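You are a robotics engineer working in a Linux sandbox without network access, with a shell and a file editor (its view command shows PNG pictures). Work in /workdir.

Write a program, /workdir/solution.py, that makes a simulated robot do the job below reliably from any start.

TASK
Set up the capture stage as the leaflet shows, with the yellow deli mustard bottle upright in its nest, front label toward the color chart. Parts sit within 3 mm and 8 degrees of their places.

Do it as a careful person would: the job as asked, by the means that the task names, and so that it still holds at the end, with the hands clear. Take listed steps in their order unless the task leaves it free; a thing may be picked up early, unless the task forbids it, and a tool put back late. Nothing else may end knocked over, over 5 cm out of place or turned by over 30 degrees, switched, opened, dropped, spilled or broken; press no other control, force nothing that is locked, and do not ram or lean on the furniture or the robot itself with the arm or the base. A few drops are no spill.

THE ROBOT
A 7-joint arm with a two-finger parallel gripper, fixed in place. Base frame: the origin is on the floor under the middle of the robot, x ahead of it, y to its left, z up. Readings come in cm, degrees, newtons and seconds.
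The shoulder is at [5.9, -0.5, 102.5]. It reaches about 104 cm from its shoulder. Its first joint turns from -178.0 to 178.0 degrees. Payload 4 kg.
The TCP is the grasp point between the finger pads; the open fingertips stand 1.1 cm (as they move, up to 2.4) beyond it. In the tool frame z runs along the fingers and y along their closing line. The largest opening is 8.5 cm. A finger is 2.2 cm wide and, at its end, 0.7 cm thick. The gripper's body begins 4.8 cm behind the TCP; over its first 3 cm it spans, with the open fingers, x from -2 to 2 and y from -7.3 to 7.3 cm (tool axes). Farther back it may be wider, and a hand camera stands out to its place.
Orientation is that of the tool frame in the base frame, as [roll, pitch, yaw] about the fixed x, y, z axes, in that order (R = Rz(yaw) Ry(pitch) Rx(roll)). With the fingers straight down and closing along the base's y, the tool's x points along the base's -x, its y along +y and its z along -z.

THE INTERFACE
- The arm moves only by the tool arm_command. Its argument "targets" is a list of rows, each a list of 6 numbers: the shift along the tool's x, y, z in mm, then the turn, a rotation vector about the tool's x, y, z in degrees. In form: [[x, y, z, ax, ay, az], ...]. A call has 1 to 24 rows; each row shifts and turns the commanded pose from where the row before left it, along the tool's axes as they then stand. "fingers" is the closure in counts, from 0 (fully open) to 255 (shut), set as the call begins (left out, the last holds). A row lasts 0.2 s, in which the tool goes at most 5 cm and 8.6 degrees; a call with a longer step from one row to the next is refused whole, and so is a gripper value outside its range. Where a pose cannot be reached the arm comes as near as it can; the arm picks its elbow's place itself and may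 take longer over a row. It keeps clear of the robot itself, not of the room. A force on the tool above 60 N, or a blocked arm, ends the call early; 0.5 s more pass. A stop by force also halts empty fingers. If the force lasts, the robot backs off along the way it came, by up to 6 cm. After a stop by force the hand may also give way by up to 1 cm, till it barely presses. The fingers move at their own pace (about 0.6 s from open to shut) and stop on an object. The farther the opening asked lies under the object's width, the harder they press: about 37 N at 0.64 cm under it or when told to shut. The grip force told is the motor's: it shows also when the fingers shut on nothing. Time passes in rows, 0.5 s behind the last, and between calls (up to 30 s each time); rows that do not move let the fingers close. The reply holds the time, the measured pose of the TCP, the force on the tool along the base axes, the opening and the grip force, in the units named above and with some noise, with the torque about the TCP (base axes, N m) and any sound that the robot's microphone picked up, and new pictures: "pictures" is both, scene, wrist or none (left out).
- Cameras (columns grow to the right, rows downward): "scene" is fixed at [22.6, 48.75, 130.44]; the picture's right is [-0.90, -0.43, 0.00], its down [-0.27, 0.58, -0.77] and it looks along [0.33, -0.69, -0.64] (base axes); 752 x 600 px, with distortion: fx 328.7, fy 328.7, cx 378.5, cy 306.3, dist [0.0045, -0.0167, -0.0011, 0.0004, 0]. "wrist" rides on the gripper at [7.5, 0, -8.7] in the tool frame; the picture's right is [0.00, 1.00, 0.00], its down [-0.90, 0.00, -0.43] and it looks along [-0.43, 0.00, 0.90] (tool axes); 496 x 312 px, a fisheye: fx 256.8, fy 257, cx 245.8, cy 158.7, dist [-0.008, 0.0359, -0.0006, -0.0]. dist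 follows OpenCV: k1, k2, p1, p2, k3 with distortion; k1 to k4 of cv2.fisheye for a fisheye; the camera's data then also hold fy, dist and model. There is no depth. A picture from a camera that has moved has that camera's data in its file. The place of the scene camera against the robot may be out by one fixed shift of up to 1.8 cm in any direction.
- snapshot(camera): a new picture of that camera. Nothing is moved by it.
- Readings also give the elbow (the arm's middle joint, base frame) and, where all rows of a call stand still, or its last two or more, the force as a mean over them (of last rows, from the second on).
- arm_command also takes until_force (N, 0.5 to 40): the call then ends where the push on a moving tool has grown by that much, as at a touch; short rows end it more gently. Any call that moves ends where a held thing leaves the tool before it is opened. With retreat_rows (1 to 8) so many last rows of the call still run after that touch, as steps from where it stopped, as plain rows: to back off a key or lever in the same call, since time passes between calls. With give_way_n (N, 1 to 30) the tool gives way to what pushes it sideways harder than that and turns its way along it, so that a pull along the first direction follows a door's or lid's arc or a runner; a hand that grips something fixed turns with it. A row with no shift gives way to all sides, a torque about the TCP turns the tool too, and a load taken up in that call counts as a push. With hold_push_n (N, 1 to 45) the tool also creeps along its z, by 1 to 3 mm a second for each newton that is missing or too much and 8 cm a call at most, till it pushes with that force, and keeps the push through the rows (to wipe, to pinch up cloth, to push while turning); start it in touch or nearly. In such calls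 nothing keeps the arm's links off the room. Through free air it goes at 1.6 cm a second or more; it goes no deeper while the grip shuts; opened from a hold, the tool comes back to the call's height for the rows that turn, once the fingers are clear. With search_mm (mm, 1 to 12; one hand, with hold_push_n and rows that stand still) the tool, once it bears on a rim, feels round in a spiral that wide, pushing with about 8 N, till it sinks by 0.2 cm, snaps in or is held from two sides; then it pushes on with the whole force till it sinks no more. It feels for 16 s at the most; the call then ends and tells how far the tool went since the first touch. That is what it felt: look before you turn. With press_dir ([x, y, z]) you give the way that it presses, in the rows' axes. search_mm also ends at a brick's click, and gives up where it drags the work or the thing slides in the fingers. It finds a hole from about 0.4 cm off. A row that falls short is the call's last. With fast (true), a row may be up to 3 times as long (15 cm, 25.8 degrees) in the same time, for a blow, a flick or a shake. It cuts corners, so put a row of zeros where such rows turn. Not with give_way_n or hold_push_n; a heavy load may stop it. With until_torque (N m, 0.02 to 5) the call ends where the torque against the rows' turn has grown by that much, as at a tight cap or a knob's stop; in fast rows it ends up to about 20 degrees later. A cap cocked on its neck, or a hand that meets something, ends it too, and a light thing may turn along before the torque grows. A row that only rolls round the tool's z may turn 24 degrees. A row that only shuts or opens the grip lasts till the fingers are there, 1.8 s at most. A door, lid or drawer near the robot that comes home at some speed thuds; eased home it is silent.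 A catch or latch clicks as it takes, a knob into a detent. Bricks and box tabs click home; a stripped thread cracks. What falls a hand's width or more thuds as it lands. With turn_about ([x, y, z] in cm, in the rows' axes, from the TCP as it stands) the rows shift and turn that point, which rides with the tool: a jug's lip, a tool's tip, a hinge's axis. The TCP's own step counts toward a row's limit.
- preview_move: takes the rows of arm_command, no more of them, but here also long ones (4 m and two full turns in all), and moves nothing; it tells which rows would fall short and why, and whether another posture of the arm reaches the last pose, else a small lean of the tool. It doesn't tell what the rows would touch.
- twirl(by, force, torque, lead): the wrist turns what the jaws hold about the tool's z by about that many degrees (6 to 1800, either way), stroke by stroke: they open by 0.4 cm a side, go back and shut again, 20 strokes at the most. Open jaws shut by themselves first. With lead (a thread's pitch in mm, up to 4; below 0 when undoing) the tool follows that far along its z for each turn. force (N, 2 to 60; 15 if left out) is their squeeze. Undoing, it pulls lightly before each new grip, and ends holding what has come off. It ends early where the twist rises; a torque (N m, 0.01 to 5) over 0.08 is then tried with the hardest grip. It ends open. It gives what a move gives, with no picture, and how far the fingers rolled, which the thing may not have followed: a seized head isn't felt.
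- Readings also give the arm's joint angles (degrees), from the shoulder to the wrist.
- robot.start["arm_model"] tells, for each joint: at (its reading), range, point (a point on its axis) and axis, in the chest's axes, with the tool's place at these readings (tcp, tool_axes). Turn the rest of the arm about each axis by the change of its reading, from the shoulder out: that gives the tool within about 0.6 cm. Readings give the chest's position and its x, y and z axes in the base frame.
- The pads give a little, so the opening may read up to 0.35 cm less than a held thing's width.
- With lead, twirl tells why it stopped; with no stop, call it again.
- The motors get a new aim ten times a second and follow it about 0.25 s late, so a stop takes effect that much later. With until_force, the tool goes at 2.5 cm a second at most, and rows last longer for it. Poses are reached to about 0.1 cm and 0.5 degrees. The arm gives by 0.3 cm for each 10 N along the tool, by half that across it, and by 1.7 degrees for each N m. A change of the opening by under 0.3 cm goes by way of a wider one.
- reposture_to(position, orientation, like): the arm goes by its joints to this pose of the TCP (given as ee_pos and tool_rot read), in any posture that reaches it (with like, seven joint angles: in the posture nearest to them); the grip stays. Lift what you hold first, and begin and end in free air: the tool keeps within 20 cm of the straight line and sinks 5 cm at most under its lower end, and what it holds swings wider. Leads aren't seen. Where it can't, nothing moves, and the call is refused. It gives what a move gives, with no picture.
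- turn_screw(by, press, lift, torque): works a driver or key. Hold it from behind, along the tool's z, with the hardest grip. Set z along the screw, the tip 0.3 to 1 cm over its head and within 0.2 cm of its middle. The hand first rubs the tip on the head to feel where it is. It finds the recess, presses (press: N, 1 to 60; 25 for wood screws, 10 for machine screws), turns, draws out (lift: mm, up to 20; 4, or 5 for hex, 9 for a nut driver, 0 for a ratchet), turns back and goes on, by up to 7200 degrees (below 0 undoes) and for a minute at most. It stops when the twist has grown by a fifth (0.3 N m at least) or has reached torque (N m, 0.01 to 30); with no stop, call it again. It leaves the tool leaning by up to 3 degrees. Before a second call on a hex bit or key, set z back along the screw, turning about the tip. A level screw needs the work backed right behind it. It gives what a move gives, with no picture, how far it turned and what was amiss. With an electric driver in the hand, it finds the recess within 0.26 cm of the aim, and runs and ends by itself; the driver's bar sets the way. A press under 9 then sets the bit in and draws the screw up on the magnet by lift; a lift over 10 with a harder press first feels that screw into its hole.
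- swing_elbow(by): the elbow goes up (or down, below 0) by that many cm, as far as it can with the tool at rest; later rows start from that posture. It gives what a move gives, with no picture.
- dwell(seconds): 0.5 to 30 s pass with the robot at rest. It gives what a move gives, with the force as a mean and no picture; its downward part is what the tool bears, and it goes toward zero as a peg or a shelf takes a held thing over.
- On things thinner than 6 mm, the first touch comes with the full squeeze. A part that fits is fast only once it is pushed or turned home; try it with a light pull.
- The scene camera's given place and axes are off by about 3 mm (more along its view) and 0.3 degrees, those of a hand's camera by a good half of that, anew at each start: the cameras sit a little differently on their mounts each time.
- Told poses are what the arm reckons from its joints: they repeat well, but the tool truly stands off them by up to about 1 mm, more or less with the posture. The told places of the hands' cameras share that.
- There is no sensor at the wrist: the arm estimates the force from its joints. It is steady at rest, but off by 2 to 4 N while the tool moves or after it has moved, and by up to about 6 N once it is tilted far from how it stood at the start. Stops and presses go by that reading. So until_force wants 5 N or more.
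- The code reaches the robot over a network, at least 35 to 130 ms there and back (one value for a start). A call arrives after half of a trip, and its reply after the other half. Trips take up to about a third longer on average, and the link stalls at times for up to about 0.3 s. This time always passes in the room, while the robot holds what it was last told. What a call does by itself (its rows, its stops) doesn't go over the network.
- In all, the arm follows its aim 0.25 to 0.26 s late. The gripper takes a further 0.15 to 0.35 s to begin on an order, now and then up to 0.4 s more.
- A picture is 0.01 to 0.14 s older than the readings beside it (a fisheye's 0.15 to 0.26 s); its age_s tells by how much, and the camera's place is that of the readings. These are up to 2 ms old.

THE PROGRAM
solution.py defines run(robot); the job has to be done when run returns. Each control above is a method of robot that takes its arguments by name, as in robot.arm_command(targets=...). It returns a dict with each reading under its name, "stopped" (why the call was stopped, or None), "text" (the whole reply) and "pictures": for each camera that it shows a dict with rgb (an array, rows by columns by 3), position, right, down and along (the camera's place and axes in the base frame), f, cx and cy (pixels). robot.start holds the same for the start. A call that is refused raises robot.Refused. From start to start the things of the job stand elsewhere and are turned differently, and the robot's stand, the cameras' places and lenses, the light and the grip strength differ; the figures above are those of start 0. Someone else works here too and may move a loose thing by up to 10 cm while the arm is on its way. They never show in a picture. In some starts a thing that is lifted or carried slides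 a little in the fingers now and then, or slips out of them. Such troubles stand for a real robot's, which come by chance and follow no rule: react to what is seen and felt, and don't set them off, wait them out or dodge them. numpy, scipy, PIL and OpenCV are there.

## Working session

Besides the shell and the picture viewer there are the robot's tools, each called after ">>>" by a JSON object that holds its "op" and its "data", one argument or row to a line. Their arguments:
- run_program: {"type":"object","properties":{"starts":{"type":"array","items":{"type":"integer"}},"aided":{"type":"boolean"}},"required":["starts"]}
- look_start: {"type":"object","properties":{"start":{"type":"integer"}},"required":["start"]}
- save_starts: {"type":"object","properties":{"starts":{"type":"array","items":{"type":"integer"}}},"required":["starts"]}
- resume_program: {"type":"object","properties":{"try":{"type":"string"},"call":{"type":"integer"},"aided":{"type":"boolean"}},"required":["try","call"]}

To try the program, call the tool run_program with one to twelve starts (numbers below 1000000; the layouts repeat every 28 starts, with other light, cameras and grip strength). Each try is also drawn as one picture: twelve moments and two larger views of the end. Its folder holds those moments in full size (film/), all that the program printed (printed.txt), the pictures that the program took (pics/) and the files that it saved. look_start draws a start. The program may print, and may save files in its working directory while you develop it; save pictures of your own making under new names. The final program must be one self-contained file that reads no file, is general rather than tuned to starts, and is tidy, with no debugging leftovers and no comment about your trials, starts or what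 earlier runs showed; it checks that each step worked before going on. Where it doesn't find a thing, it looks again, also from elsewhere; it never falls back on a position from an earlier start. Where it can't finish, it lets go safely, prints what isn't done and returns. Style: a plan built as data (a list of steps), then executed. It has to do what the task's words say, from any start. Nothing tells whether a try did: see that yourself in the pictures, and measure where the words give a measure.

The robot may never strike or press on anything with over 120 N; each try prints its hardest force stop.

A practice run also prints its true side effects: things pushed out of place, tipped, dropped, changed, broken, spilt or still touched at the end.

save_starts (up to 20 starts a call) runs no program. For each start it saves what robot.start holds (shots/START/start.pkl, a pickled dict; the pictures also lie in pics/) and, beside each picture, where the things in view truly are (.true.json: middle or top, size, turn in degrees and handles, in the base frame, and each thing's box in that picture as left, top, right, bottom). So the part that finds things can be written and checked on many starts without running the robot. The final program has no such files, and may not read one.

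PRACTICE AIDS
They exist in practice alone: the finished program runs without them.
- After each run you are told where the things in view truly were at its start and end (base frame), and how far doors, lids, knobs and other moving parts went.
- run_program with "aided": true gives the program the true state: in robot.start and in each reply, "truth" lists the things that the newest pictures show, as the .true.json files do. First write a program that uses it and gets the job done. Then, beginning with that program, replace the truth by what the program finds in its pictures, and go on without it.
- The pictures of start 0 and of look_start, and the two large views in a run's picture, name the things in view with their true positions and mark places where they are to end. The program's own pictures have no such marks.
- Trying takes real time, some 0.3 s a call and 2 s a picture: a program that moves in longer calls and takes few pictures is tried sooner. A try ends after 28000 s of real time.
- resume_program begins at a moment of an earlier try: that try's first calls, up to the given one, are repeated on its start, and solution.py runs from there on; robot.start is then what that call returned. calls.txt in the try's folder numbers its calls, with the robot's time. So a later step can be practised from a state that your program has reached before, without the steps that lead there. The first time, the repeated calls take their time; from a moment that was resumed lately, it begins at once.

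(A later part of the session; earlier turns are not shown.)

```bash
cd /workdir && sed -n 1,330p src/f_job.py
```

```text
# ---------------------------------------------------------------- the job

@dataclass
class Step:
    """A part, the place of its origin on the stage, and how far it slides down into that place."""
    part: str
    place: tuple
    depth: float


# The stage's x runs to the right and its y to the back, as seen from the arrow at its front.
PLAN = [Step("riser", (0, -0.5, PLATE), 1.2),
        Step("nest", (0, -0.5, PLATE + 3), 1.15),
        Step("matt ball", (-7.8, 8, PLATE), 1.7),
        Step("mirror ball", (7.8, 8, PLATE), 1.7),
        Step("orange cube", (-7.8, 2, PLATE), 1.1),
        Step("blue cube", (7.8, 2, PLATE), 1.1),
        Step("green cube", (7.8, -7.8, PLATE), 1.1),
        Step("red cube", (-7.8, -7.8, PLATE), 1.1),
        Step("bottle", (0, -0.5, PLATE + 4.6), 1.5),
        Step("chart", (0, -7.8, PLATE), 1.0)]

UNCALIBRATED = np.eye(4)
HIGH = 107.0
HOME = hand_pose((46, 14, HIGH), 10, (0, 28))
# (ahead, left, lean) of the hand, from the stage's middle, for a first and for a second look over the table
ROUNDS = [[(-16, 32, 25), (-6, 20, 42), (-6, -20, 42), (-16, -32, 25), (-16, 0, 25)],
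          [(-14, -18, 15), (-2, -34, 35), (-2, 0, 35), (-2, 36, 35), (-14, 46, 20), (-14, 18, 15)]]
FOUND, STILL_THERE = 0.5, 0.4                      # the likeness at which a thing counts as seen: anywhere, or where expected
SURE = 0.3                                         # the lead at which its prints count as read
TALLEST = 11                                       # a part is carried over this height while a thing's place is unknown
DETOUR = 10                                        # the cost of one more move
TRIES = 12                                         # moves that one step may take
# how a part may have gone between the pads: swung, slid or twisted; a ball may also roll sideways
SLIDES = [*(shift(z=0.3) @ turn(y=swing) for swing in (0, -8, 8, -16, 16, -26, 26, -40, 40)),
          *(shift(across, 0, down) for across in (-2, -1, 0, 1, 2) for down in (0.7, 1.5)),
          *(shift(side * across, 0, 1) @ turn(y=side * swing) for side in (-1, 1) for across in (1, 2) for swing in (-40, -20, 20, 40)),
          *(shift(z=down) @ turn(z=twist) for down in (0, 0.5) for twist in (-16, -8, 8, 16))]
ROLLS = [shift(z=down) @ turn(sway, swing) for down in (0.3, 1.2) for sway in (-24, -16, -8, 8, 16, 24) for swing in range(-24, 25, 12)]
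NUDGES = [(0, 0), (0, 0), *((radius * np.cos(angle), radius * np.sin(angle))
                            for radius, first in ((0.18, 0), (0.33, 0.5)) for angle in first + np.arange(6) * np.pi / 3)]


def nearest_twin(thing, pose, other):
    return min(twins(thing, pose), key=lambda twin: np.linalg.norm(turn_of(inverse(other) @ twin)))


def gap(thing, a, b):
    """How far apart two poses of the thing are, in cm and in degrees."""
    apart = np.linalg.norm(place(a, thing.middle) - place(b, thing.middle))
    if not thing.symmetry:
        return apart, angle_between(a[:3, 2], b[:3, 2])
    return apart, np.linalg.norm(turn_of(inverse(a) @ nearest_twin(thing, b, a)))


def is_read(prints, lead):
    return not prints or lead > SURE - 0.05


def poses_at(spot, lies=(np.eye(4),)):
    return [shift(*spot) @ turn(z=angle) @ lie for lie in lies for angle in range(0, 360, 30)]


class Job:
    def __init__(self, robot):
        self.arm = Arm(robot)
        things = [make_stage(), make_leaflet(), make_board(), make_rest(), make_bottle(), make_chart(),
                  *map(make_cube, CUBE_COLOURS), make_nest(), make_riser(),
                  make_ball("matt ball", "matt"), make_ball("mirror ball", "busy")]
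        self.things = {thing.name: thing for thing in things}
        self.stage = self.things["stage"]
        self.mount, self.table_colour, self.table = UNCALIBRATED, None, None
        self.held = None                           # the part in the hand
        self.grip = self.first_grip = None         # the hand's pose in that part's frame: now, and as it was taken
        self.seated, self.checked = set(), False
        self.rounds = itertools.cycle(ROUNDS)
        self.troubles = Trouble, robot.Refused

    def others(self, *but):
        return [thing for thing in self.things.values() if thing.pose is not None and thing not in (*but, self.held)]

    def loose_parts(self, *but):
        return [thing for thing in self.others(*but, *self.seated) if thing.holds]

    # -------- getting about

    def way_to(self, pose, roll, level):
        """A part is carried low, slowly and round things; the empty hand goes straight and higher."""
        room, start = Room(self.others()), self.arm.pose
        points, swing = hand_points(round(self.arm.opening, 1), 1.0), self.arm.swing(pose, roll)
        if not self.held:
            track = np.array([start[:2, 3], pose[:2, 3]])
            lowest = max(min(start[2, 3], pose[2, 3]), TABLE + 14 * (np.linalg.norm(track[1] - track[0]) > 12))
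            return room.flight(start, pose, swing, points, track, np.zeros(3), 2.5, lowest, 3.3, level)
        load, centre = (place(inverse(self.grip), own) for own in (spread_points(self.held.solids, 0.8), self.held.middle))
        hanging = (load - centre) @ start[:3, :3].T
        headroom = 2 - hanging[:, 2].min() - centre @ start[2, :3]
        risks = room.risks(np.linalg.norm(hanging[:, :2], axis=1).max(), headroom, self.table.table_top)
        track = safest_track(place(start, centre)[:2], place(pose, centre)[:2], risks)
        lowest = TABLE + (TALLEST + headroom) * any(thing.pose is None for thing in self.things.values())
        return room.flight(start, pose, swing, np.vstack([points, load]), track, centre, 1.5, lowest, 2.0, level)

    def travel(self, pose, roll=None):
        """Goes up, across and down to the pose, clear of everything."""
        roll = min(rolls(pose, self.arm.roll))[1] if roll is None else roll
        for tries_left in (2, 1, 0):
            try:
                first, *across = self.way_to(pose, roll, tries_left < 2)
                if first[2, 3] > self.arm.pose[2, 3] + 0.7:
                    self.arm.go(first, 2.0)
                self.arm.sweep(across)
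                return self.arm.go(pose, 2.0) if across[-1][2, 3] > pose[2, 3] + 0.1 else None
            except FellShort:
                if not tries_left:
                    raise

    def rise(self):
        """Lifts the empty hand high above everything and brings the arm into an easy posture."""
        x, y, z = self.arm.pose[:3, 3]
        self.travel(within_reach(hand_pose((x, y, max(z, HIGH)), spin_and_lean(self.arm.pose)[0])), self.arm.roll)
        if self.arm.is_awkward() or abs(self.arm.roll) > 175:
            self.arm.straighten(HOME)

    # -------- looking

    def look(self):
        picture = self.arm.picture()
        covers = [(make_hand(round(self.arm.opening, 1), False), self.arm.pose)]
        if self.held:
            covers.append((self.held, self.arm.pose @ inverse(self.grip)))
        return View(picture, self.mount, covers, self.table_colour)

    def look_from(self, pose):
        """A look with the empty hand open, from a pose where it has room for that."""
        self.travel(pose)
        if self.arm.opening < 8:
            self.arm.open(8.5)
        return self.look()

    def look_at(self, points, screens, directions, unlike, distance):
        """A look at the points, past the things that may screen them: along one of the directions, and unlike earlier views."""
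        room, centre, options = Room(self.others()), points.mean(axis=0), []
        for spin, lean, aside, farther in itertools.product(range(0, 360, 20), (-25, -15, 0, 12, 25, 40), (0, -25, 25), (1, 1.35)):
            hand = hand_pose((0, 0, 0), spin, (0, lean))
            ray = (hand @ LENS @ turn(x=8) @ turn(y=aside))[:3, 2]
            wanted = shift(*centre - farther * distance * ray - (hand @ LENS)[:3, 3]) @ hand
            pose = within_reach(wanted)
            cost = strain(pose) + np.linalg.norm(pose - wanted) + abs(lean) / 60 + abs(aside) / 12 + 6 * (farther - 1)
            if cost < np.inf:
                cost += min(rolls(pose, self.arm.roll))[0] / 2 - 6 * max((ray @ direction for direction in directions), default=0)
                cost += sum(5 * ramp(angle_between(ray, centre - view.eye), 55, 0) for view in unlike)
                options.append((cost, pose))
        least, best = np.inf, None
        for cost, pose in sorted(options, key=lambda option: option[0]):
            if cost < least:
                eye = (pose @ LENS)[:3, 3]
                cost += 16 * np.any([thing.blocks(thing.pose, eye, points) for thing in screens], axis=0).mean()
                if cost < least and room.clearance(place(pose, hand_points(8.5))) > 2.5:
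                    least, best = cost, pose
        if best is None:
            raise Trouble("there is no free place to look from")
        return self.look_from(best)

    def look_at_part(self, part, pose, unlike):
        """A look at the part, if it is at this pose, and at its prints."""
        directions = [-pose[:3, :3] @ normal for _, _, normal in part.prints]
        return self.look_at(place(pose, part.probes), self.others(part), directions, unlike, 27)

    def look_round(self):
        """Pictures of the whole table from high up; each round is taken from other places than the last."""
        self.rise()
        x, y, _ = HOME[:3, 3] + [14, 0, 0] if self.stage.pose is None else self.stage.pose[:3, 3]
        places = [((x + ahead, y + left, HIGH), lean) for ahead, left, lean in next(self.rounds)]
        return [self.look_from(within_reach(hand_pose(at, heading(at) / 2, (0, lean)))) for at, lean in places]

    def note(self, thing, pose, views):
        """Notes where the thing is and, by its prints, which way it faces."""
        if thing.prints:
            pose, thing.lead = facing(thing, pose, views, self.others(thing), min(thing.lead, SURE))
        thing.pose = pose

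    def search(self, thing, survey):
        """Seeks the thing all over the survey and notes where it is, if it is there."""
        others, rest, finds = self.others(thing), self.things["parts rest"].pose, [(0.0, None)]
        if thing.name == "chart" and rest is not None:     # in a slot of the rest it shows little more than its edge
            for slot in (rest @ shift(end, 0, 0.9) @ turn(z=angle) for end in (-6, 6) for angle in (0, 180)):
                if survey.in_reach[cell_of(slot[None, :3, 3])]:
                    pose = settle(thing, slot, survey.views, others)
                    finds.append((likeness(thing, pose, survey.views, others) + 0.3, pose))
        if self.mount is not UNCALIBRATED or all(like < FOUND for like, _ in finds):
            finds.append(survey.best(thing, others, np.arange(-130, -49, 4) if thing.name == "leaflet" else None))
        like, pose = max(finds, key=lambda find: find[0])
        if like > (0.35 if thing.deck else FOUND):
            thing.lead = 0.0
            self.note(thing, pose, survey.views)

    def take_stock(self):
        """Finds all the things, and calibrates the camera on the stage's grid."""
        self.rise()
        self.arm.straighten(HOME)
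        views = [self.look()]
        self.search(self.stage, Survey(views))
        for _ in ROUNDS:
            views += self.look_round()
            self.table = Survey(views)
            for thing in self.things.values():
                if thing.pose is None or thing is self.stage:
                    self.search(thing, self.table)
            if all(thing.pose is not None for thing in self.things.values()):
                break
        if self.stage.pose is None:
            raise Trouble("the stage is not to be seen")
        self.table_colour = np.median([view.table_colour for view in views], axis=0)
        middle = self.stage.pose[:2, 3]
        for spin, height in (95, 23), (-95, 23):
            views.append(self.look_from(hand_pose((*middle - 4 * unit(middle), TABLE + height), heading(middle) + spin, (0, 5))))
        self.mount = calibrate(self.stage, views, self.others(self.stage))
        self.note(self.stage, self.stage.pose, views)
        for thing in self.others(self.stage):
            thing.pose = settle(thing, thing.pose, views, self.others(thing))

    def look_again(self):
        """Surveys the table anew. What is not seen is taken to be where it was."""
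        survey, stage = Survey(self.look_round(), self.table), self.stage
        like, pose = survey.best(stage, self.others(stage, *self.seated))
        if like > 0.35:
            self.move_stage(max((pose @ turn(z=angle) for angle in QUARTERS), key=lambda pose: pose[:3, 0] @ stage.pose[:3, 0]))
        for thing in self.things.values():
            if thing is not stage and thing not in self.seated:
                if thing.pose is None or likeness(thing, thing.pose, survey.views, self.others(thing)) < FOUND:
                    self.search(thing, survey)

    def confirm(self, part, views):
        """Measures the part anew, where it was or nearby. False if the views do not show it."""
        others = self.others(part)
        pose = settle(part, part.pose, views, others)
        like = likeness(part, pose, views, others)
        found = like > (STILL_THERE if gap(part, pose, part.pose)[0] < 0.3 else FOUND)
        if like < FOUND + 0.15:
            x, y, _ = place(part.pose, part.middle)
            other_like, other_pose = Survey(views, self.table, ((x - 16, x + 16), (y - 16, y + 16))).best(part, others)
            if other_like > max(like + 0.1, FOUND):
                found, pose, part.lead = True, other_pose, 0.0
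        if found:
            self.note(part, pose, views)
        return found

    def inspect(self, part):
        """Looks from three sides at where the part is thought to be, and at its neighbours. True if it is there."""
        views = []
        for _ in range(3):
            views.append(self.look_at_part(part, part.pose, views))
        if not self.confirm(part, views):
            return False
        for other in self.loose_parts(part):
            if sum(view.sees(place(other.pose, other.corners), self.others(other)).all() for view in views) > 1:
                self.confirm(other, views)
        return True

    def find(self, part):
        """Looks for a part that is not where it was thought to be: first round that place, then all over the table."""
        tried = []
        for rounds_left in (3, 2, 1, 0):
            if part.pose is not None and self.inspect(part):
                return
            part.pose = None
            if rounds_left:
                survey = Survey(self.look_round(), self.table)
                survey.rule_out(tried)
                self.search(part, survey)
                tried += [] if part.pose is None else [place(part.pose, part.middle)]
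        raise Trouble("it is not to be seen")

    def read_prints(self, part):
        """Looks at the part from more sides till it is clear which way it faces, or else leaves that till it is placed."""
        views = []
        while not is_read(part.prints, part.lead) and len(views) < 3:
            views.append(self.look_at_part(part, part.pose, views))
            if not self.confirm(part, views):
                return self.find(part)

    def measure_grip(self, view):
        """Measures how the part sits in the fingers: as before, sunk a little, or slid and swung between the pads."""
        part, hand = self.held, self.arm.pose
        before, pads, finds = hand @ inverse(self.grip), hand @ shift(z=1), []

        def attempt(pose, across, along, swing, reaches, doubt):
            play = np.array([across, 0.1, along, 0.4 if part.symmetry else swing, swing, max(swing, 2)])
            pose = fit(part, pose, [view], [], play, pads, reaches)
            slid, swung = np.linalg.norm((inverse(pads) @ pose @ inverse(before) @ pads)[:3, 3]), gap(part, pose, before)[1]
            doubt += slid / 25 + min(swung / 120, 0.05 + swung / 600)
            finds.append((edge_votes(part, pose, view, [])[1], colour_vote(part, pose, [view], []), doubt, pose))

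        def likeliest():
            enough = 0.8 * max(find[1] for find in finds) + 1e-6
            return max(finds, key=lambda find: (find[0] * min(find[1] / enough, 1) - find[2]).sum())

        if self.grip is not self.first_grip:
            attempt(before, 0, 0, 0, (), 0.41)
        attempt(before, 0.3, 0.01, 1, (5, 3, 2, 1.5), 0.45)
        attempt(shift(z=-0.3) @ before, 0.3, 0.2, 4, (6, 4, 2.5, 1.5), 0.48)
        votes, colour, doubt, pose = likeliest()
        if votes.sum() < 0.8 * (len(votes) + 3) or colour < 0.6:
            for slide in SLIDES + ROLLS * (not part.symmetry):
                attempt(pads @ slide @ inverse(pads) @ hand @ inverse(self.first_grip), 1, 1, 6, (10, 7, 4, 2.5, 1.5), 0.52)
            votes, _, doubt, pose = likeliest()
        if votes.sum() <= min(doubt, 0.52) * len(votes):
            raise Trouble("it does not sit in the fingers as it should")
        self.grip, view.covers[-1] = inverse(pose) @ hand, (part, pose)

    def move_stage(self, pose):
        """Notes the stage's pose; the parts on it go with it."""
        for part in self.seated:
            part.pose = pose @ inverse(self.stage.pose) @ part.pose
        self.stage.pose = pose

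    def measure_stage(self, views):
        stage, others = self.stage, self.others(self.stage)
        pose = fit(stage, stage.pose, views, others, np.array([0.2, 0.2, 0.02, 0, 0, 1]), reaches=(6, 4, 2.5, 1.5))
        votes = np.concatenate([edge_votes(stage, pose, view, others)[1] for view in views])
        if votes.sum() < 0.52 * len(votes):
            raise Trouble("the stage is not where it was")
        self.move_stage(pose)

    def sits(self, step, views):
        """Whether the views show the step's part in its place, and facing the right way."""
        part, goal = self.things[step.part], self.goal(step)
        others = self.others(part)
```

```bash
cd /workdir && sed -n 331,620p src/f_job.py; cat tmp/dev.py; cat build.sh
```

```text
        pose = fit(part, goal, views, others, np.array([0.5, 0.5, 0.01, 0, 0, 5 if part.symmetry else 0]), reaches=(5, 3, 2, 1.5))
        faced, lead = facing(part, pose, views, others, min(part.lead, SURE)) if part.prints else (pose, 0)
        apart, turned = gap(part, faced, goal)
        return apart < 0.3 and turned < 7 and is_read(part.prints, lead) and likeness(part, pose, views, others) > STILL_THERE

    def check(self, step, views):
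        """Makes sure, with more looks if need be, that the step's part sits in its place; if not, finds it."""
        part, closer = self.things[step.part], []
        while not self.sits(step, closer or views):
            if len(closer) == 3:
                self.seated.discard(part)
                return self.find(part)
            closer.append(self.look_at_part(part, self.goal(step), closer))
            self.measure_stage(closer)
        part.pose, part.lead = self.goal(step), SURE
        self.seated.add(part)

    def check_all(self, plan):
        """A last look at the stage from three sides. What lies under a part that sits right sits right too."""
        views, points = [], place(self.stage.pose, patch((-8, 8), (-8, 8), (6, 6), 3))
        for along in self.stage.pose[:3, 1], self.stage.pose[:3, 0], -self.stage.pose[:3, 0]:
            views.append(self.look_at(points, self.others(self.stage, *self.seated), [along], views, 36))
        self.measure_stage(views)
        for step in {step.place[:2]: step for step in plan}.values():
            self.check(step, views)
        self.checked = True

    # -------- handling

    def goal(self, step):
        return self.stage.pose @ shift(*step.place)

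    def pick(self, part, move):
        """Takes the part. False if it turned out to be elsewhere, so that the move must be planned anew."""
        planned = part.pose
        self.arm.open(min(self.arm.opening, move.width + PICK_GAP))
        self.travel(shift(z=APPROACH) @ planned @ move.grip, move.roll)
        if abs(self.arm.opening - move.width - PICK_GAP) > 0.3:
            self.arm.open(move.width + PICK_GAP)
        if not self.confirm(part, [self.look()]):
            self.find(part)
            return False
        apart, turned = gap(part, part.pose, planned)
        if apart > 0.6 or turned > 10:
            return False
        grasp = nearest_twin(part, part.pose, planned) @ move.grip
        self.arm.go(shift(z=APPROACH - 0.8) @ grasp)
        if not (self.arm.feel(shift(z=0.8) @ grasp, 0.5) and self.arm.feel(grasp, 0.3)):
            self.arm.go(shift(z=APPROACH) @ self.arm.pose)
            self.find(part)
            raise Trouble("the fingers met something on their way down")
        self.arm.close()
        if not -0.55 < self.arm.opening - move.width < 0.4:
            self.let_go(max(move.width, self.arm.opening) + RELEASE_GAP)
            self.find(part)
            raise Trouble("the fingers did not close on it as they should")
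        self.held, self.arm.width = part, self.arm.opening
        self.grip = self.first_grip = move.grip @ inverse(grasp) @ self.arm.pose
        self.arm.go(shift(z=2.2) @ self.arm.pose, 0.7)
        self.measure_grip(self.look())
        return True

    def let_go(self, opening):
        if self.held:
            self.held.pose = self.arm.pose @ inverse(self.grip)
        self.held = None
        self.arm.open(opening)
        self.arm.go(shift(z=2) @ self.arm.pose, 0.7)
        self.arm.go(shift(z=APPROACH - 2) @ self.arm.pose)

    def grasp_at(self, goal):
        """The hand's pose that brings the held part to the goal, if the hand has room there."""
        pose, points = goal @ self.grip, hand_points(round(self.arm.opening + RELEASE_GAP, 1))
        if strain(pose) == np.inf or Room(self.others()).clearance(place(shift(z=0.15) @ pose, points)) < 0.05:
            raise Trouble("it sits in the fingers so that it cannot be put there")
        return pose

    def insert(self, step, goal):
        """Lines the held part up over its place by sight and slides it home, feeling for the way if it is blocked."""
        on_stage, hover = inverse(self.stage.pose) @ goal, step.depth + 1.0
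        self.travel(shift(z=hover + 1.5) @ self.grasp_at(goal))
        for nudge in NUDGES:
            for _ in range(3):
                view = self.look()
                self.measure_grip(view)
                self.measure_stage([view])
                home = shift(*nudge) @ self.grasp_at(self.stage.pose @ on_stage)
                left = inverse(self.arm.pose) @ shift(z=hover) @ home
                if np.linalg.norm(left[:3, 3]) < 0.4 and np.linalg.norm(turn_of(left)) < 3:
                    break
                self.arm.go(shift(z=hover) @ home, 1.0)
            self.arm.go(shift(z=step.depth + 0.6) @ home, 0.3)
            for height in (step.depth + 0.25, -0.15):
                if not self.arm.feel(shift(z=height) @ home, 0.2):
                    break
            if self.arm.pose[2, 3] - home[2, 3] < 0.5:
                return
            self.arm.go(shift(z=hover) @ home, 0.7)
        raise Trouble("it does not go into its place")

    def set_down(self, goal):
        """Puts the held part on the table and lets go of it."""
        part = self.held
        self.travel(shift(z=2) @ self.grasp_at(goal))
        for _ in range(3):
            self.measure_grip(self.look())
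            if gap(part, self.arm.pose @ inverse(self.grip), goal)[1] < 1.5:
                break
            self.arm.go(shift(z=2) @ self.grasp_at(goal), 0.7)
        self.arm.go(shift(z=0.8) @ goal @ self.grip, 0.7)
        self.arm.feel(shift(z=-0.2) @ goal @ self.grip, 0.15, 7)
        self.let_go(self.arm.width + PICK_GAP)
        part.pose = goal
        if not self.confirm(part, [self.look()]):
            self.find(part)

    def free_spots(self, part, avoid):
        """Bare places within easy reach to stand the part on, the best first; `avoid` is a point to keep away from."""
        cells = CELLS[::4, ::4].reshape(-1, 3) + TABLE * UP
        bare = ndimage.distance_transform_edt(np.pad(self.table.bare, 1))[1:-1:4, 1:-1:4].ravel() * CELL
        edge = ndimage.distance_transform_edt(self.table.table_top)[::4, ::4].ravel() * CELL
        room = np.min([thing.distance(thing.pose, cells + UP) for thing in self.others(part)], axis=0)
        size = np.linalg.norm(part.corners[:, :2], axis=1).max()
        cost = (8 * ramp(room - size, 12, 2) + 8 * ramp(np.linalg.norm(cells - avoid, axis=1), 32, 15) + 6 * ramp(edge, 14, 4)
                + ((np.linalg.norm((cells - SHOULDER)[:, :2], axis=1) - 53) / 8) ** 2
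                + np.linalg.norm(cells - part.pose[:3, 3], axis=1) / (3 if is_tipped(part.pose) else 8))
        spots = []
        for k in np.argsort(cost):
            if min(bare[k], room[k]) > size + 2 and all(np.linalg.norm(cells[k] - spot) > 8 for spot in spots):
                spots.append(cells[k])
        return spots[:8]

    def detour(self, part, room, avoid, goals=None):
        """A move that stands the part on a free spot, from where it is easily brought to the goals.

        A tipped part that cannot be stood up at once is laid down so that the next move can, or can at least tip it."""
        best, spots, upright = None, self.free_spots(part, avoid), [np.eye(4)]
        choices = [(upright, upright), (part.lies, upright), (part.lies, part.lies)]
        for (lies, next_lies), spot in itertools.product(choices if is_tipped(part.pose) else choices[:1], spots):
            for pose, lie in itertools.product(poses_at(spot, lies), next_lies):
                if lies is upright or abs(lie[2, :3] @ pose[2, :3]) < 0.5:
                    limit = cost_of(best)
                    move = best_move(part, part.pose, [pose], room, APPROACH, limit)
                    onward = move and best_move(part, pose, goals or poses_at(spot, [lie]), room, APPROACH, limit - move.cost)
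                    if onward:
                        best = replace(move, cost=move.cost + onward.cost)
            if best:
                break
        return best

    def way_home(self, step, *without):
        """The first move that takes the step's part toward its place, were some things not there, and if it is the last."""
        part, centre = self.things[step.part], self.stage.pose[:3, 3]
        room, goals = Room(self.others(part, *without)), twins(part, self.goal(step))
        if is_tipped(part.pose):
            return self.detour(part, room, centre), False
        move = best_move(part, part.pose, goals, room, step.depth + 1.5)
        detour = cost_of(move) > DETOUR and self.detour(part, room, centre, goals)
        if cost_of(detour) + DETOUR < cost_of(move):
            return replace(detour, cost=detour.cost + DETOUR), False
        return move, True

    def next_move(self, step):
        """What to move next for this step, how, and whether that brings the step's part home."""
        part = self.things[step.part]
        move, final = self.way_home(step)
        if cost_of(move) > DETOUR:
            ends = np.array([part.pose[:3, 3], self.goal(step)[:3, 3]])
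            apart = {thing: np.linalg.norm(ends - thing.pose[:3, 3], axis=1) for thing in self.loose_parts(part)}
            near = sorted((thing for thing in apart if apart[thing].min() < 25), key=lambda thing: apart[thing].min())
            for thing, alone in [*((thing, True) for thing in near), *((thing, False) for thing in near if not move)]:
                if thing.name == "chart" and move:
                    continue
                if cost_of(self.way_home(step, *[thing] if alone else near)[0]) + DETOUR < cost_of(move):
                    aside = self.detour(thing, Room(self.others(thing)), ends[apart[thing].argmin()])
                    if aside:
                        return thing, aside, False
        if not move:
            self.find(part)
            raise Trouble("there is no way to grip it and bring it to its place")
        return part, move, final

    def attempt(self, step):
        """One move toward the step."""
        part = self.things[step.part]
        if part.pose is None:
            self.find(part)
        self.read_prints(part)
        moved, move, final = self.next_move(step)
        if not self.pick(moved, move):
            return
        if not final:
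            return self.set_down(move.goal)
        self.insert(step, move.goal)
        self.let_go(move.width + RELEASE_GAP)
        self.check(step, [self.look()])

    def put_away(self):
        """Puts the held part on a free spot, upright if that can be."""
        part, room = self.held, Room(self.others())
        part.pose = self.arm.pose @ inverse(self.grip)
        options = [(rank + 20 * is_tipped(pose) + room.cost(pose @ self.grip, self.arm.opening + PICK_GAP, APPROACH)
                    + min(rolls(pose @ self.grip, self.arm.roll))[0], pose)
                   for rank, spot in enumerate(self.free_spots(part, self.stage.pose[:3, 3]))
                   for pose in poses_at(spot, [np.eye(4), *part.lies])]
        cost, pose = min(options, key=lambda option: option[0], default=(np.inf, None))
        if cost == np.inf:
            raise Trouble("there is no place to put it")
        self.set_down(pose)

    def lower_and_release(self):
        """Lowers whatever is still between the fingers till it bears on something, and lets go."""
        self.arm.width = None
        self.arm.close()
        if self.arm.opening > 0.3:
            self.arm.feel(shift(z=min(TABLE + 3 - self.arm.pose[2, 3], 0)) @ self.arm.pose, 0.4, 7)
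        self.let_go(self.arm.opening + RELEASE_GAP)

    def empty_hand(self):
        """After trouble, frees the hand. Gives the part that it held if that must now be sought."""
        part = self.held
        if part and self.arm.width:
            try:
                self.put_away()
            except self.troubles as trouble:
                print(f"{part.name}: {trouble}")
        if not self.held:
            return None
        self.lower_and_release()
        x, y, _ = place(part.pose, part.middle)
        part.pose, part.lead = shift(x, y, TABLE) @ turn(z=heading(part.pose[:3, 0])), 0.0
        return part

    def persist(self, name, action, is_done):
        """Repeats the action till it is done. After trouble it first frees the hand, finds what fell and looks about."""
        troubles = 0
        for _ in range(TRIES):
            if is_done():
                return
            try:
                lost = self.empty_hand()
                if self.arm.is_awkward():
                    self.rise()
                if lost:
                    self.find(lost)
                if troubles > 1 and self.mount is not UNCALIBRATED:
                    troubles = 0
                    self.look_again()
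                action()
            except self.troubles as trouble:
                print(f"{name}: {trouble}")
                troubles += 1
        if not is_done():
            raise Trouble(f"{name}: giving up")

    def carry_out(self, plan):
        """Takes the steps in their order, each till its part is seen to sit, and checks the whole at the end."""
        self.persist("first look", self.take_stock, lambda: self.mount is not UNCALIBRATED)
        for _ in range(3):
            for step in plan:
                self.persist(step.part, lambda: self.attempt(step), lambda: self.things[step.part] in self.seated)
            self.checked = False
            self.persist("last look", lambda: self.check_all(plan), lambda: self.checked)
            if len(self.seated) == len(plan):
                return


def run(robot):
    job = Job(robot)
    for action in functools.partial(job.carry_out, PLAN), job.empty_hand, job.rise:
        try:
            action()
        except job.troubles as trouble:
            print(trouble)
    left = [step.part for step in PLAN if job.things[step.part] not in job.seated]
    print(f"Not done: {', '.join(left)}." if left else "The stage is set up.")


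# ---- development logging
import pickle, time, sys, traceback
NAMES={'capture stage':'stage','riser block':'riser','bottle nest':'nest','deli mustard bottle':'bottle','color chart':'chart','matt reference ball':'matt ball','mirror reference ball':'mirror ball','plywood parts rest':'parts rest','small marker board':'marker board','capture stage leaflet':'leaflet',**{f'{c} marker cube':f'{c} cube' for c in ('red','green','blue','orange')}}
np.set_printoptions(suppress=True,linewidth=200,precision=2)
LOG=open('log.txt','w'); D=dict(n=0,truth={},job=None,calls=0,t0=time.process_time())
def log(*a): print(f"[{D['calls']} {D['job'].arm.reading['t']:.0f}s c{time.process_time()-D['t0']:.0f}]",*a,file=LOG,flush=True)
def terr(t,pose):
    T=D['truth'].get(t.name)
    if T is None or pose is None: return ''
    per=360/max(t.symmetry,1); ey=(heading(pose[:,0])-T['yaw']+per/2)%per-per/2 if t.symmetry else 0
    return f"err {(place(pose,t.middle)-T['centre'])} yaw {ey:.1f} tilt {angle_between(pose[:3,2],UP):.1f}/{T['tilt']}"
def hook(cls,name,after,before=None):
    f=getattr(cls,name)
    def g(self,*a,**k):
        if before: before(self,*a,**k)
        try: r=f(self,*a,**k)
        except Exception as e:
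            if not getattr(e,'logged',0): log('EXC in',name,repr(e),D['job'].arm.reading['text'][:420].replace('\n',' | ')); e.logged=1
            raise
        if after: after(self,r,*a,**k)
        return r
    setattr(cls,name,g)
def _look(self,v):
    D['n']+=1; r=self.arm.reading; D['truth']={NAMES.get(t['name'],t['name']):t for t in r.get('truth',[])}
    pickle.dump(dict(pic=v.lens,pose=self.arm.pose,opening=self.arm.opening,truth=D['truth'],mount=self.mount,table=v.table_colour,held=self.held and self.held.name,grip=self.grip,poses={n:t.pose for n,t in self.things.items()},seated=[t.name for t in self.seated],leads={n:t.lead for n,t in self.things.items()},call=D['calls']),open(f"v{D['n']}.pkl",'wb'))
    log('look',D['n'],self.arm.pose[:3,3],'J',np.round(r['joint angles']).astype(int),'op',r['opening'])
hook(Job,'look',_look)
def _pre(self,rows,**k): D['calls']+=1
def _cmd(self,r,rows,**k):
    if self.reading['stopped'] : log('STOP',self.reading['stopped'],self.pose[:3,3],self.reading['wrist_force'])
    for key in ('sound','sounds'):
        if self.reading.get(key): log('SOUND',self.reading[key])
hook(Arm,'command',_cmd,_pre)
def _str(self,r,pose): D['calls']+=1; log('straighten',self.reading['joint angles'])
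hook(Arm,'straighten',_str)
hook(Arm,'follow',None)
hook(Arm,'sweep',None)
hook(Arm,'feel',lambda s,r,pose,*a,**k: log('  feel',r,s.pose[:3,3]-pose[:3,3],turn_of(s.pose@inverse(pose)),'F',s.reading['wrist_force']))
hook(Arm,'close',lambda s,r: log('  closed',s.opening,s.reading['grip_force']))
hook(Job,'search',lambda s,r,t,sv: log('search',t.name,t.pose is not None,t.pose is not None and f"{t.pose[:3,3]} like {likeness(t,t.pose,sv.views,s.others(t)):.2f} lead {t.lead:.2f} {terr(t,t.pose)}"))
hook(Job,'confirm',lambda s,r,t,vs: log('confirm',t.name,r,t.pose[:3,3],f"like {likeness(t,t.pose,vs,s.others(t)):.2f} lead {t.lead:.2f}",terr(t,t.pose)))
hook(Job,'take_stock',lambda s,r: log('mount',s.mount[:3,3],turn_of(s.mount),'stage',s.stage.pose[:3,3],heading(s.stage.pose[:,0])))
def _mg(s,r,v):
    p=s.arm.pose@inverse(s.grip); q=inverse(s.grip); vt=edge_votes(s.held,p,v,[])[1]
    log('  grip',True,f"votes {vt.mean():.2f}/{len(vt)}",'in tool',place(q,s.held.middle),terr(s.held,p))
hook(Job,'measure_grip',_mg)
hook(Job,'measure_stage',lambda s,r,v: log('  stage',s.stage.pose[:3,3],f'{heading(s.stage.pose[:,0]):.2f}'))
def _nm(s,r,step):
    t,m,final=r; a=spin_and_lean(t.pose@m.grip); b=spin_and_lean(m.goal@m.grip)
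    log('MOVE',t.name,final,f'cost {m.cost:.1f} w {m.width} roll {m.roll:.0f} spin {a[0]:.0f}->{b[0]:.0f} lean {a[1]}->{b[1]}',t.pose[:3,3],'->',m.goal[:3,3])
hook(Job,'next_move',_nm)
def _way(s,r,pose,roll,level):
    if s.held: log('  way',len(r),f'top {max(p[2,3] for p in r):.1f} swing {s.arm.swing(pose,roll):.0f} strain {max(strain(p) for p in r):.1f} roll {s.arm.roll:.0f}->{roll:.0f}')
hook(Job,'way_to',_way)
def _sits(s,r,step,vs):
    t=s.things[step.part]; g=s.goal(step); p=fit(t,g,vs,s.others(t),np.array([0.5,0.5,0.01,0,0,5 if t.symmetry else 0]),reaches=(5,3,2,1.5))
    log('SITS',t.name,r,np.array(gap(t,p,g)),f"like {likeness(t,p,vs,s.others(t)):.2f}",terr(t,g))
hook(Job,'sits',_sits)
for _n in 'find look_again inspect put_away lower_and_release set_down check_all'.split():
    hook(Job,_n,None,lambda s,*a,_n=_n: log('>>',_n,getattr(a[0],'name','') if a else ''))
for _n in 'pick insert grasp_at look_at carry_out'.split(): hook(Job,_n,None)
hook(Job,'__init__',lambda s,r,robot: D.update(job=s))
_run=run
def run(robot):
    try: _run(robot)
    except Exception: traceback.print_exc(file=LOG); print(traceback.format_exc()[-600:])
    log('END'); LOG.close()
#RESUME
_init=Job.__init__
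def _resume(self,robot):
    _init(self,robot)
    if not globals().get('RESUME'): return
    run,n,lost=RESUME; ld=lambda k: pickle.load(open(f'/workdir/runs/{run}/v{k}.pkl','rb'))
    def vw(d): return View(d['pic'],d['mount'],[(make_hand(round(d['opening'],1),False),d['pose'])],d['table'])
    d=ld(n); self.mount,self.table_colour=d['mount'],d['table']; self.table=Survey([vw(ld(k)) for k in range(1,7)]) if not globals().get('BASE') else Survey([vw(pickle.load(open(f'/workdir/runs/{BASE}/v{k}.pkl','rb'))) for k in range(1,7)])
    for k,p in d['poses'].items(): self.things[k].pose,self.things[k].lead=p,d.get('leads',{}).get(k,SURE*(k!=lost))
    self.seated={self.things[k] for k in d['seated']}; D['calls']=d['call']
    if lost:
        first=[1]; _eh=self.empty_hand
        self.empty_hand=lambda: self.things[lost] if first and first.pop() else _eh()
Job.__init__=_resume
#!/bin/bash
cd /workdir; cat src/*.py > solution.py; [ "$1" = dev ] && cat tmp/dev.py >> solution.py; [ -n "$2" ] && echo "$2" >> solution.py; python3 -m py_compile solution.py
```

```bash
cd /workdir && rm -rf tmp/src_023 && cp -r src tmp/src_023 && ./build.sh dev; nproc; free -g
```

```text
2
               total        used        free      shared  buff/cache   available
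Mem:               3           0           2           0           0           3
Swap:              0           0           0
```

>>> {"op": "run_program", "data": {
  "starts": [47,56,57,58,59,60,61,62],
  "aided": true
}}

```text
start 47: the program ran to its end; ended at 514 s after 291 calls; force stops 0; side effects: none; picture: runs/023_start47/film.png
truly, at the start (base frame, cm): capture stage middle [55.9, 12.8, 75.6], turned -92.0 degrees; riser block middle [72.6, -10.1, 76.0], turned 122.0 degrees; bottle nest middle [47.5, -7.7, 75.5], turned 151.0 degrees; deli mustard bottle middle [60.0, 34.3, 83.7], turned 177.0 degrees; red marker cube middle [44.6, 35.0, 75.5], turned 113.0 degrees; green marker cube middle [64.7, 56.9, 75.5], turned -40.0 degrees; blue marker cube middle [44.0, 47.0, 75.5], turned -146.0 degrees; orange marker cube middle [42.8, 29.2, 75.5], turned 29.0 degrees; matt reference ball middle [49.6, -25.0, 78.9], turned 74.0 degrees; mirror reference ball middle [64.3, -16.4, 79.8], turned 54.0 degrees; color chart middle [61.7, -5.0, 77.4], turned -88.0 degrees; plywood parts rest middle [61.9, -11.0, 75.0], turned -88.0 degrees; capture stage leaflet middle [87.7, 11.6, 87.3], turned -90.0 degrees
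truly, at the end (base frame, cm): capture stage middle [55.9, 12.8, 75.6], turned -92.0 degrees; riser block middle [55.4, 12.8, 77.4], turned 178.0 degrees; bottle nest middle [55.4, 12.8, 79.9], turned -92.0 degrees; deli mustard bottle middle [55.4, 12.8, 89.3], turned -92.0 degrees; red marker cube middle [48.4, 20.8, 76.9], turned 88.0 degrees; green marker cube middle [47.9, 5.3, 76.9], turned -2.0 degrees; blue marker cube middle [57.6, 5.0, 76.9], turned -2.0 degrees; orange marker cube middle [58.1, 20.5, 76.9], turned -2.0 degrees; matt reference ball middle [64.2, 20.3, 80.3], turned 117.0 degrees; mirror reference ball middle [63.6, 4.7, 80.3], turned 67.0 degrees; color chart middle [48.1, 13.1, 77.9], turned -92.0 degrees; plywood parts rest middle [61.9, -11.0, 75.0], turned -88.0 degrees; capture stage leaflet middle [87.7, 11.6, 87.3], turned -90.0 degrees
The stage is set up.

start 56: the program ran to its end; ended at 511 s after 309 calls; force stops 0; side effects: none; picture: runs/023_start56/film.png
truly, at the start (base frame, cm): capture stage middle [60.0, 11.0, 75.6], turned -88.0 degrees; riser block middle [47.7, -22.8, 76.0], turned 38.0 degrees; bottle nest middle [47.5, -7.9, 75.5], turned -130.0 degrees; deli mustard bottle middle [67.5, 32.7, 83.7], turned -144.0 degrees; red marker cube middle [48.0, 33.0, 75.5], turned 170.0 degrees; green marker cube middle [49.8, 47.1, 75.5], turned 83.0 degrees; blue marker cube middle [48.2, 39.9, 75.5], turned -145.0 degrees; orange marker cube middle [52.1, 27.6, 75.5], turned 80.0 degrees; matt reference ball middle [80.9, -18.0, 78.9], turned 122.0 degrees; mirror reference ball middle [44.8, 14.2, 78.9], turned -104.0 degrees; color chart middle [63.7, -7.4, 77.4], turned -92.0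 degrees; small marker board middle [68.9, 37.8, 74.2], turned -93.0 degrees
truly, at the end (base frame, cm): capture stage middle [60.0, 11.0, 75.6], turned -88.0 degrees; riser block middle [59.6, 10.9, 77.4], turned 92.0 degrees; bottle nest middle [59.6, 10.9, 79.9], turned -87.0 degrees; deli mustard bottle middle [59.6, 10.9, 89.3], turned -88.0 degrees; red marker cube middle [52.0, 18.4, 76.9], turned -179.0 degrees; green marker cube middle [52.6, 2.9, 76.9], turned 3.0 degrees; blue marker cube middle [62.3, 3.3, 76.9], turned -179.0 degrees; orange marker cube middle [61.7, 18.8, 76.9], turned 2.0 degrees; matt reference ball middle [67.7, 19.1, 80.3], turned 154.0 degrees; mirror reference ball middle [68.3, 3.5, 80.3], turned -117.0 degrees; color chart middle [52.2, 10.7, 77.9], turned -88.0 degrees; plywood parts rest middle [63.5, -13.4, 75.0], turned -92.0 degrees; capture stage leaflet middle [92.7, 8.4, 87.3], turned -87.0 degrees
The stage is set up.

start 57: the program ran to its end; ended at 641 s after 359 calls; force stops 0; side effects: none; picture: runs/023_start57/film.png
truly, at the start (base frame, cm): capture stage middle [62.6, 22.7, 75.6], turned -97.0 degrees; riser block middle [43.7, 13.0, 76.0], turned 146.0 degrees; bottle nest middle [52.6, -0.8, 75.5], turned -80.0 degrees; deli mustard bottle middle [65.2, 48.8, 83.7], turned -61.0 degrees; red marker cube middle [42.7, 36.2, 75.5], turned -175.0 degrees; green marker cube middle [44.4, 54.5, 75.5], turned -35.0 degrees; blue marker cube middle [42.6, 47.3, 75.5], turned -97.0 degrees; orange marker cube middle [49.3, 40.1, 75.5], turned 131.0 degrees; matt reference ball middle [48.1, -10.8, 78.9], turned -9.0 degrees; mirror reference ball middle [58.9, -16.7, 78.9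], turned -34.0 degrees; color chart middle [63.9, -0.6, 77.4], turned -76.0 degrees
truly, at the end (base frame, cm): capture stage middle [62.6, 22.7, 75.6], turned -97.0 degrees; riser block middle [62.1, 22.8, 77.4], turned 173.0 degrees; bottle nest middle [62.1, 22.8, 79.9], turned -98.0 degrees; deli mustard bottle middle [62.1, 22.7, 89.3], turned -98.0 degrees; red marker cube middle [55.9, 31.4, 76.9], turned 173.0 degrees; green marker cube middle [53.9, 16.0, 76.9], turned -97.0 degrees; blue marker cube middle [63.6, 14.7, 76.9], turned 173.0 degrees; orange marker cube middle [65.5, 30.2, 76.9], turned -7.0 degrees; matt reference ball middle [71.5, 29.5, 80.3], turned 29.0 degrees; mirror reference ball middle [69.6, 14.0, 80.3], turned -11.0 degrees; color chart middle [54.8, 23.6, 77.9], turned -97.0 degrees; plywood parts rest middle [65.4, -6.4, 75.0], turned -76.0 degrees; capture stage leaflet middle [92.7, 17.6, 87.3], turned -102.0 degrees
orange cube: it slipped out of the grip
The stage is set up.

start 58: the program ran to its end; ended at 464 s after 282 calls; force stops 0; side effects: none; picture: runs/023_start58/film.png
truly, at the start (base frame, cm): capture stage middle [60.2, 10.9, 75.6], turned -91.0 degrees; riser block middle [50.6, -30.6, 76.0], turned 50.0 degrees; bottle nest middle [49.9, -8.9, 75.5], turned -89.0 degrees; deli mustard bottle middle [68.9, 32.4, 83.7], turned 60.0 degrees; red marker cube middle [43.2, 20.3, 75.5], turned -95.0 degrees; green marker cube middle [51.6, 35.7, 75.5], turned -161.0 degrees; blue marker cube middle [46.4, 7.1, 75.5], turned -155.0 degrees; orange marker cube middle [48.8, 29.5, 75.5], turned -161.0 degrees; matt reference ball middle [45.3, 1.3, 78.9], turned 164.0 degrees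; mirror reference ball middle [72.7, -8.4, 78.9], turned 7.0 degrees; color chart middle [61.0, -6.6, 77.4], turned -82.0 degrees; small marker board middle [69.1, 40.5, 74.2], turned -93.0 degrees
truly, at the end (base frame, cm): capture stage middle [60.2, 10.9, 75.6], turned -91.0 degrees; riser block middle [59.7, 10.9, 77.4], turned 89.0 degrees; bottle nest middle [59.6, 10.9, 79.9], turned -91.0 degrees; deli mustard bottle middle [59.6, 10.8, 89.3], turned -91.0 degrees; red marker cube middle [52.5, 18.8, 76.9], turned -90.0 degrees; green marker cube middle [52.3, 3.2, 76.9], turned 180.0 degrees; blue marker cube middle [62.1, 3.1, 76.9], turned 179.0 degrees; orange marker cube middle [62.2, 18.7, 76.9], turned 179.0 degrees; matt reference ball middle [68.2, 18.6, 80.3], turned 178.0 degrees; mirror reference ball middle [68.0, 3.1, 80.3], turned 20.0 degrees; color chart middle [52.4, 11.0, 77.9], turned -91.0 degrees; plywood parts rest middle [61.9, -12.5, 75.0], turned -82.0 degrees; capture stage leaflet middle [91.5, 12.2, 87.3], turned -97.0 degrees
The stage is set up.

start 59: the program ran to its end; ended at 525 s after 289 calls; force stops 0; side effects: none; picture: runs/023_start59/film.png
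truly, at the start (base frame, cm): capture stage middle [57.1, 11.9, 75.6], turned -84.0 degrees; riser block middle [43.7, -10.4, 76.0], turned -4.0 degrees; bottle nest middle [51.4, -9.8, 75.5], turned -82.0 degrees; deli mustard bottle middle [65.5, 30.0, 83.7], turned 174.0 degrees; red marker cube middle [51.1, 53.5, 75.5], turned -59.0 degrees; green marker cube middle [54.5, 32.7, 75.5], turned 72.0 degrees; blue marker cube middle [46.3, 40.1, 75.5], turned 48.0 degrees; orange marker cube middle [75.3, 20.2, 75.5], turned -173.0 degrees; matt reference ball middle [77.7, 1.8, 78.9], turned -93.0 degrees; mirror reference ball middle [45.7, -27.5, 78.9], turned 40.0 degrees; color chart middle [63.0, -6.0, 77.4], turned -90.0 degrees; plywood parts rest middle [63.0, -12.0, 75.0], turned -90.0 degrees
truly, at the end (base frame, cm): capture stage middle [57.1, 11.9, 75.6], turned -84.0 degrees; riser block middle [56.7, 11.8, 77.4], turned 6.0 degrees; bottle nest middle [56.7, 11.8, 79.9], turned -84.0 degrees; deli mustard bottle middle [56.7, 11.9, 89.3], turned -85.0 degrees; red marker cube middle [48.5, 18.8, 76.9], turned -174.0 degrees; green marker cube middle [50.3, 3.3, 76.9], turned 7.0 degrees; blue marker cube middle [60.0, 4.4, 76.9], turned 7.0 degrees; orange marker cube middle [58.2, 19.9, 76.9], turned -175.0 degrees; matt reference ball middle [64.2, 20.6, 80.3], turned -55.0 degrees; mirror reference ball middle [65.9, 5.0, 80.3], turned 80.0 degrees; color chart middle [49.3, 11.0, 77.9], turned -83.0 degrees; plywood parts rest middle [63.0, -12.0, 75.0], turned -90.0 degrees
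The stage is set up.

start 60: the program ran to its end; ended at 550 s after 309 calls; force stops 0; side effects: none; picture: runs/023_start60/film.png
truly, at the start (base frame, cm): capture stage middle [59.0, 13.0, 75.6], turned -90.0 degrees; riser block middle [72.9, -6.4, 76.0], turned 15.0 degrees; bottle nest middle [47.1, -7.7, 75.5], turned -65.0 degrees; deli mustard bottle middle [67.7, 32.5, 83.7], turned -66.0 degrees; red marker cube middle [42.8, 36.5, 75.5], turned 100.0 degrees; green marker cube middle [47.1, 28.4, 75.5], turned 153.0 degrees; blue marker cube middle [50.3, 36.3, 75.5], turned -107.0 degrees; orange marker cube middle [54.3, 57.3, 75.5], turned 92.0 degrees; matt reference ball middle [70.0, -27.5, 78.9], turned -99.0 degrees; mirror reference ball middle [62.0, -25.8, 78.9], turned -124.0 degrees; color chart middle [63.4, -4.3, 77.4], turned -86.0 degrees; plywood parts rest middle [63.8, -10.3, 75.0], turned -86.0 degrees
truly, at the end (base frame, cm): capture stage middle [59.0, 13.0, 75.6], turned -90.0 degrees; riser block middle [58.5, 13.0, 77.4], turned 0.0 degrees; bottle nest middle [58.6, 13.0, 79.9], turned -91.0 degrees; deli mustard bottle middle [58.5, 12.9, 89.3], turned -89.0 degrees; red marker cube middle [51.2, 20.8, 76.9], turned 90.0 degrees; green marker cube middle [51.2, 5.2, 76.9], turned 90.0 degrees; blue marker cube middle [61.0, 5.2, 76.9], turned -180.0 degrees; orange marker cube middle [61.0, 20.8, 76.9], turned 0.0 degrees; matt reference ball middle [67.0, 20.8, 80.3], turned -54.0 degrees; mirror reference ball middle [67.0, 5.2, 80.3], turned -94.0 degrees; color chart middle [51.2, 13.0, 77.9], turned -91.0 degrees; plywood parts rest middle [63.8, -10.3, 75.0], turned -86.0 degrees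; capture stage leaflet middle [92.8, 9.2, 87.3], turned -92.0 degrees
The stage is set up.

start 61: the program ran to its end; ended at 497 s after 297 calls; force stops 0; side effects: none; picture: runs/023_start61/film.png
truly, at the start (base frame, cm): capture stage middle [68.3, 16.5, 75.6], turned -93.0 degrees; riser block middle [50.7, -17.6, 76.0], turned 154.0 degrees; bottle nest middle [51.9, -3.5, 75.5], turned -47.0 degrees; deli mustard bottle middle [68.8, 34.3, 83.7], turned 40.0 degrees; red marker cube middle [51.7, 30.4, 75.5], turned 42.0 degrees; green marker cube middle [57.7, 60.4, 75.5], turned -167.0 degrees; blue marker cube middle [53.5, 22.7, 75.5], turned -45.0 degrees; orange marker cube middle [55.7, 44.5, 75.5], turned 19.0 degrees; matt reference ball middle [78.4, -4.3, 78.9], turned 70.0 degrees; mirror reference ball middle [48.5, 12.3, 78.9], turned 40.0 degrees; color chart middle [68.0, -1.0, 77.4], turned -90.0 degrees; plywood parts rest middle [68.0, -7.0, 75.0], turned -90.0 degrees
truly, at the end (base frame, cm): capture stage middle [68.3, 16.5, 75.6], turned -93.0 degrees; riser block middle [67.8, 16.6, 77.4], turned 176.0 degrees; bottle nest middle [67.8, 16.5, 79.9], turned -94.0 degrees; deli mustard bottle middle [67.8, 16.4, 89.3], turned -95.0 degrees; red marker cube middle [61.1, 24.8, 76.9], turned -4.0 degrees; green marker cube middle [60.1, 9.3, 76.9], turned 177.0 degrees; blue marker cube middle [69.9, 8.7, 76.9], turned -94.0 degrees; orange marker cube middle [70.8, 24.2, 76.9], turned -3.0 degrees; matt reference ball middle [76.8, 23.9, 80.3], turned 97.0 degrees; mirror reference ball middle [75.8, 8.3, 80.3], turned 34.0 degrees; color chart middle [60.6, 17.0, 77.9], turned -93.0 degrees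; plywood parts rest middle [68.1, -7.0, 75.0], turned -90.0 degrees
The stage is set up.

start 62: the program ran to its end; ended at 484 s after 283 calls; force stops 0; side effects: none; picture: runs/023_start62/film.png
truly, at the start (base frame, cm): capture stage middle [63.6, 13.0, 75.6], turned -96.0 degrees; riser block middle [47.3, -22.6, 76.0], turned 43.0 degrees; bottle nest middle [46.9, 0.8, 75.5], turned -99.0 degrees; deli mustard bottle middle [70.8, 34.1, 83.7], turned -113.0 degrees; red marker cube middle [49.4, 27.3, 75.5], turned 84.0 degrees; green marker cube middle [52.4, 37.0, 75.5], turned 15.0 degrees; blue marker cube middle [49.2, 49.2, 75.5], turned 26.0 degrees; orange marker cube middle [43.9, 19.4, 75.5], turned -13.0 degrees; matt reference ball middle [72.6, -25.2, 78.9], turned 51.0 degrees; mirror reference ball middle [47.9, -10.8, 78.9], turned -162.0 degrees; color chart middle [62.5, -10.4, 77.4], turned -96.0 degrees; plywood parts rest middle [61.8, -16.4, 75.0], turned -96.0 degrees
truly, at the end (base frame, cm): capture stage middle [63.6, 13.0, 75.6], turned -96.0 degrees; riser block middle [63.1, 13.0, 77.4], turned 84.0 degrees; bottle nest middle [63.2, 13.0, 79.9], turned -96.0 degrees; deli mustard bottle middle [63.2, 13.0, 89.3], turned -96.0 degrees; red marker cube middle [56.7, 21.5, 76.9], turned 84.0 degrees; green marker cube middle [55.1, 6.0, 76.9], turned -6.0 degrees; blue marker cube middle [64.9, 5.0, 76.9], turned -5.0 degrees; orange marker cube middle [66.4, 20.5, 76.9], turned -6.0 degrees; matt reference ball middle [72.3, 20.0, 80.3], turned 91.0 degrees; mirror reference ball middle [70.8, 4.4, 80.3], turned -137.0 degrees; color chart middle [55.8, 13.7, 77.9], turned -96.0 degrees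; plywood parts rest middle [61.8, -16.3, 75.0], turned -96.0 degrees; capture stage leaflet middle [92.6, 15.6, 87.3], turned -82.0 degrees
The stage is set up.
```

```bash
cd /workdir && ls runs/023_start56 | grep -v pkl; ls runs/023_start56/film; python3 tmp/sum.py 023 | head -120; ls tmp/*.png | head -50
```

```text
calls.txt
film
film.png
log.txt
pics
printed.txt
solution.py
00_0s.png
01_29s.png
02_76s.png
03_100s.png
04_127s.png
05_154s.png
06_194s.png
07_233s.png
08_289s.png
09_359s.png
10_421s.png
11_511s.png
023_start47 [291 514s c59] END | 23:straighten; 281:straighten
023_start56 [309 511s c90] END | 270:slid chart [ 0.2 -0.   0.4]; 275:blocked chart 1.3; 280:blocked chart 1.22; 285:blocked chart 1.37; 290:blocked chart 1.41
023_start57 [359 641s c59] END | 4:NOTFOUND stage; 131:orange cube Trouble('it slipped out of the grip'); 151:aside orange cube; 151:cost orange cube 12.2; 167:slid orange cube [-0.1  0.   0.3]; 181:lost orange cube; 190:moved orange cube 6; 294:straighten; 350:straighten
023_start58 [282 464s c44] END | 33:slid riser [-0.1  0.   0.5]; 210:slid red cube [-0.2  0.   2.2]; 236:slid bottle [-0.5  0.   0.2]
023_start59 [289 525s c70] END | 23:straighten; 86:slid matt ball [-0.1  0.  -0.4]; 113:slid mirror ball [-0.3  0.  -0.2]; 125:straighten; 180:straighten
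023_start60 [309 550s c56] END | 121:moved orange cube 2; 123:moved orange cube 2; 126:aside bottle; 149:straighten
023_start61 [297 496s c43] END | 4:straighten; 49:lost nest; 58:moved nest 5; 72:slid nest [0.  0.  0.6]; 248:slid bottle [-0.9 -0.2  0.1]; 278:blocked chart 1.15
023_start62 [283 484s c52] END | 4:straighten
tmp/a.png
tmp/b.png
tmp/m0.png
tmp/m1.png
tmp/m2.png
tmp/m3.png
tmp/m4.png
tmp/m5.png
tmp/m6.png
```

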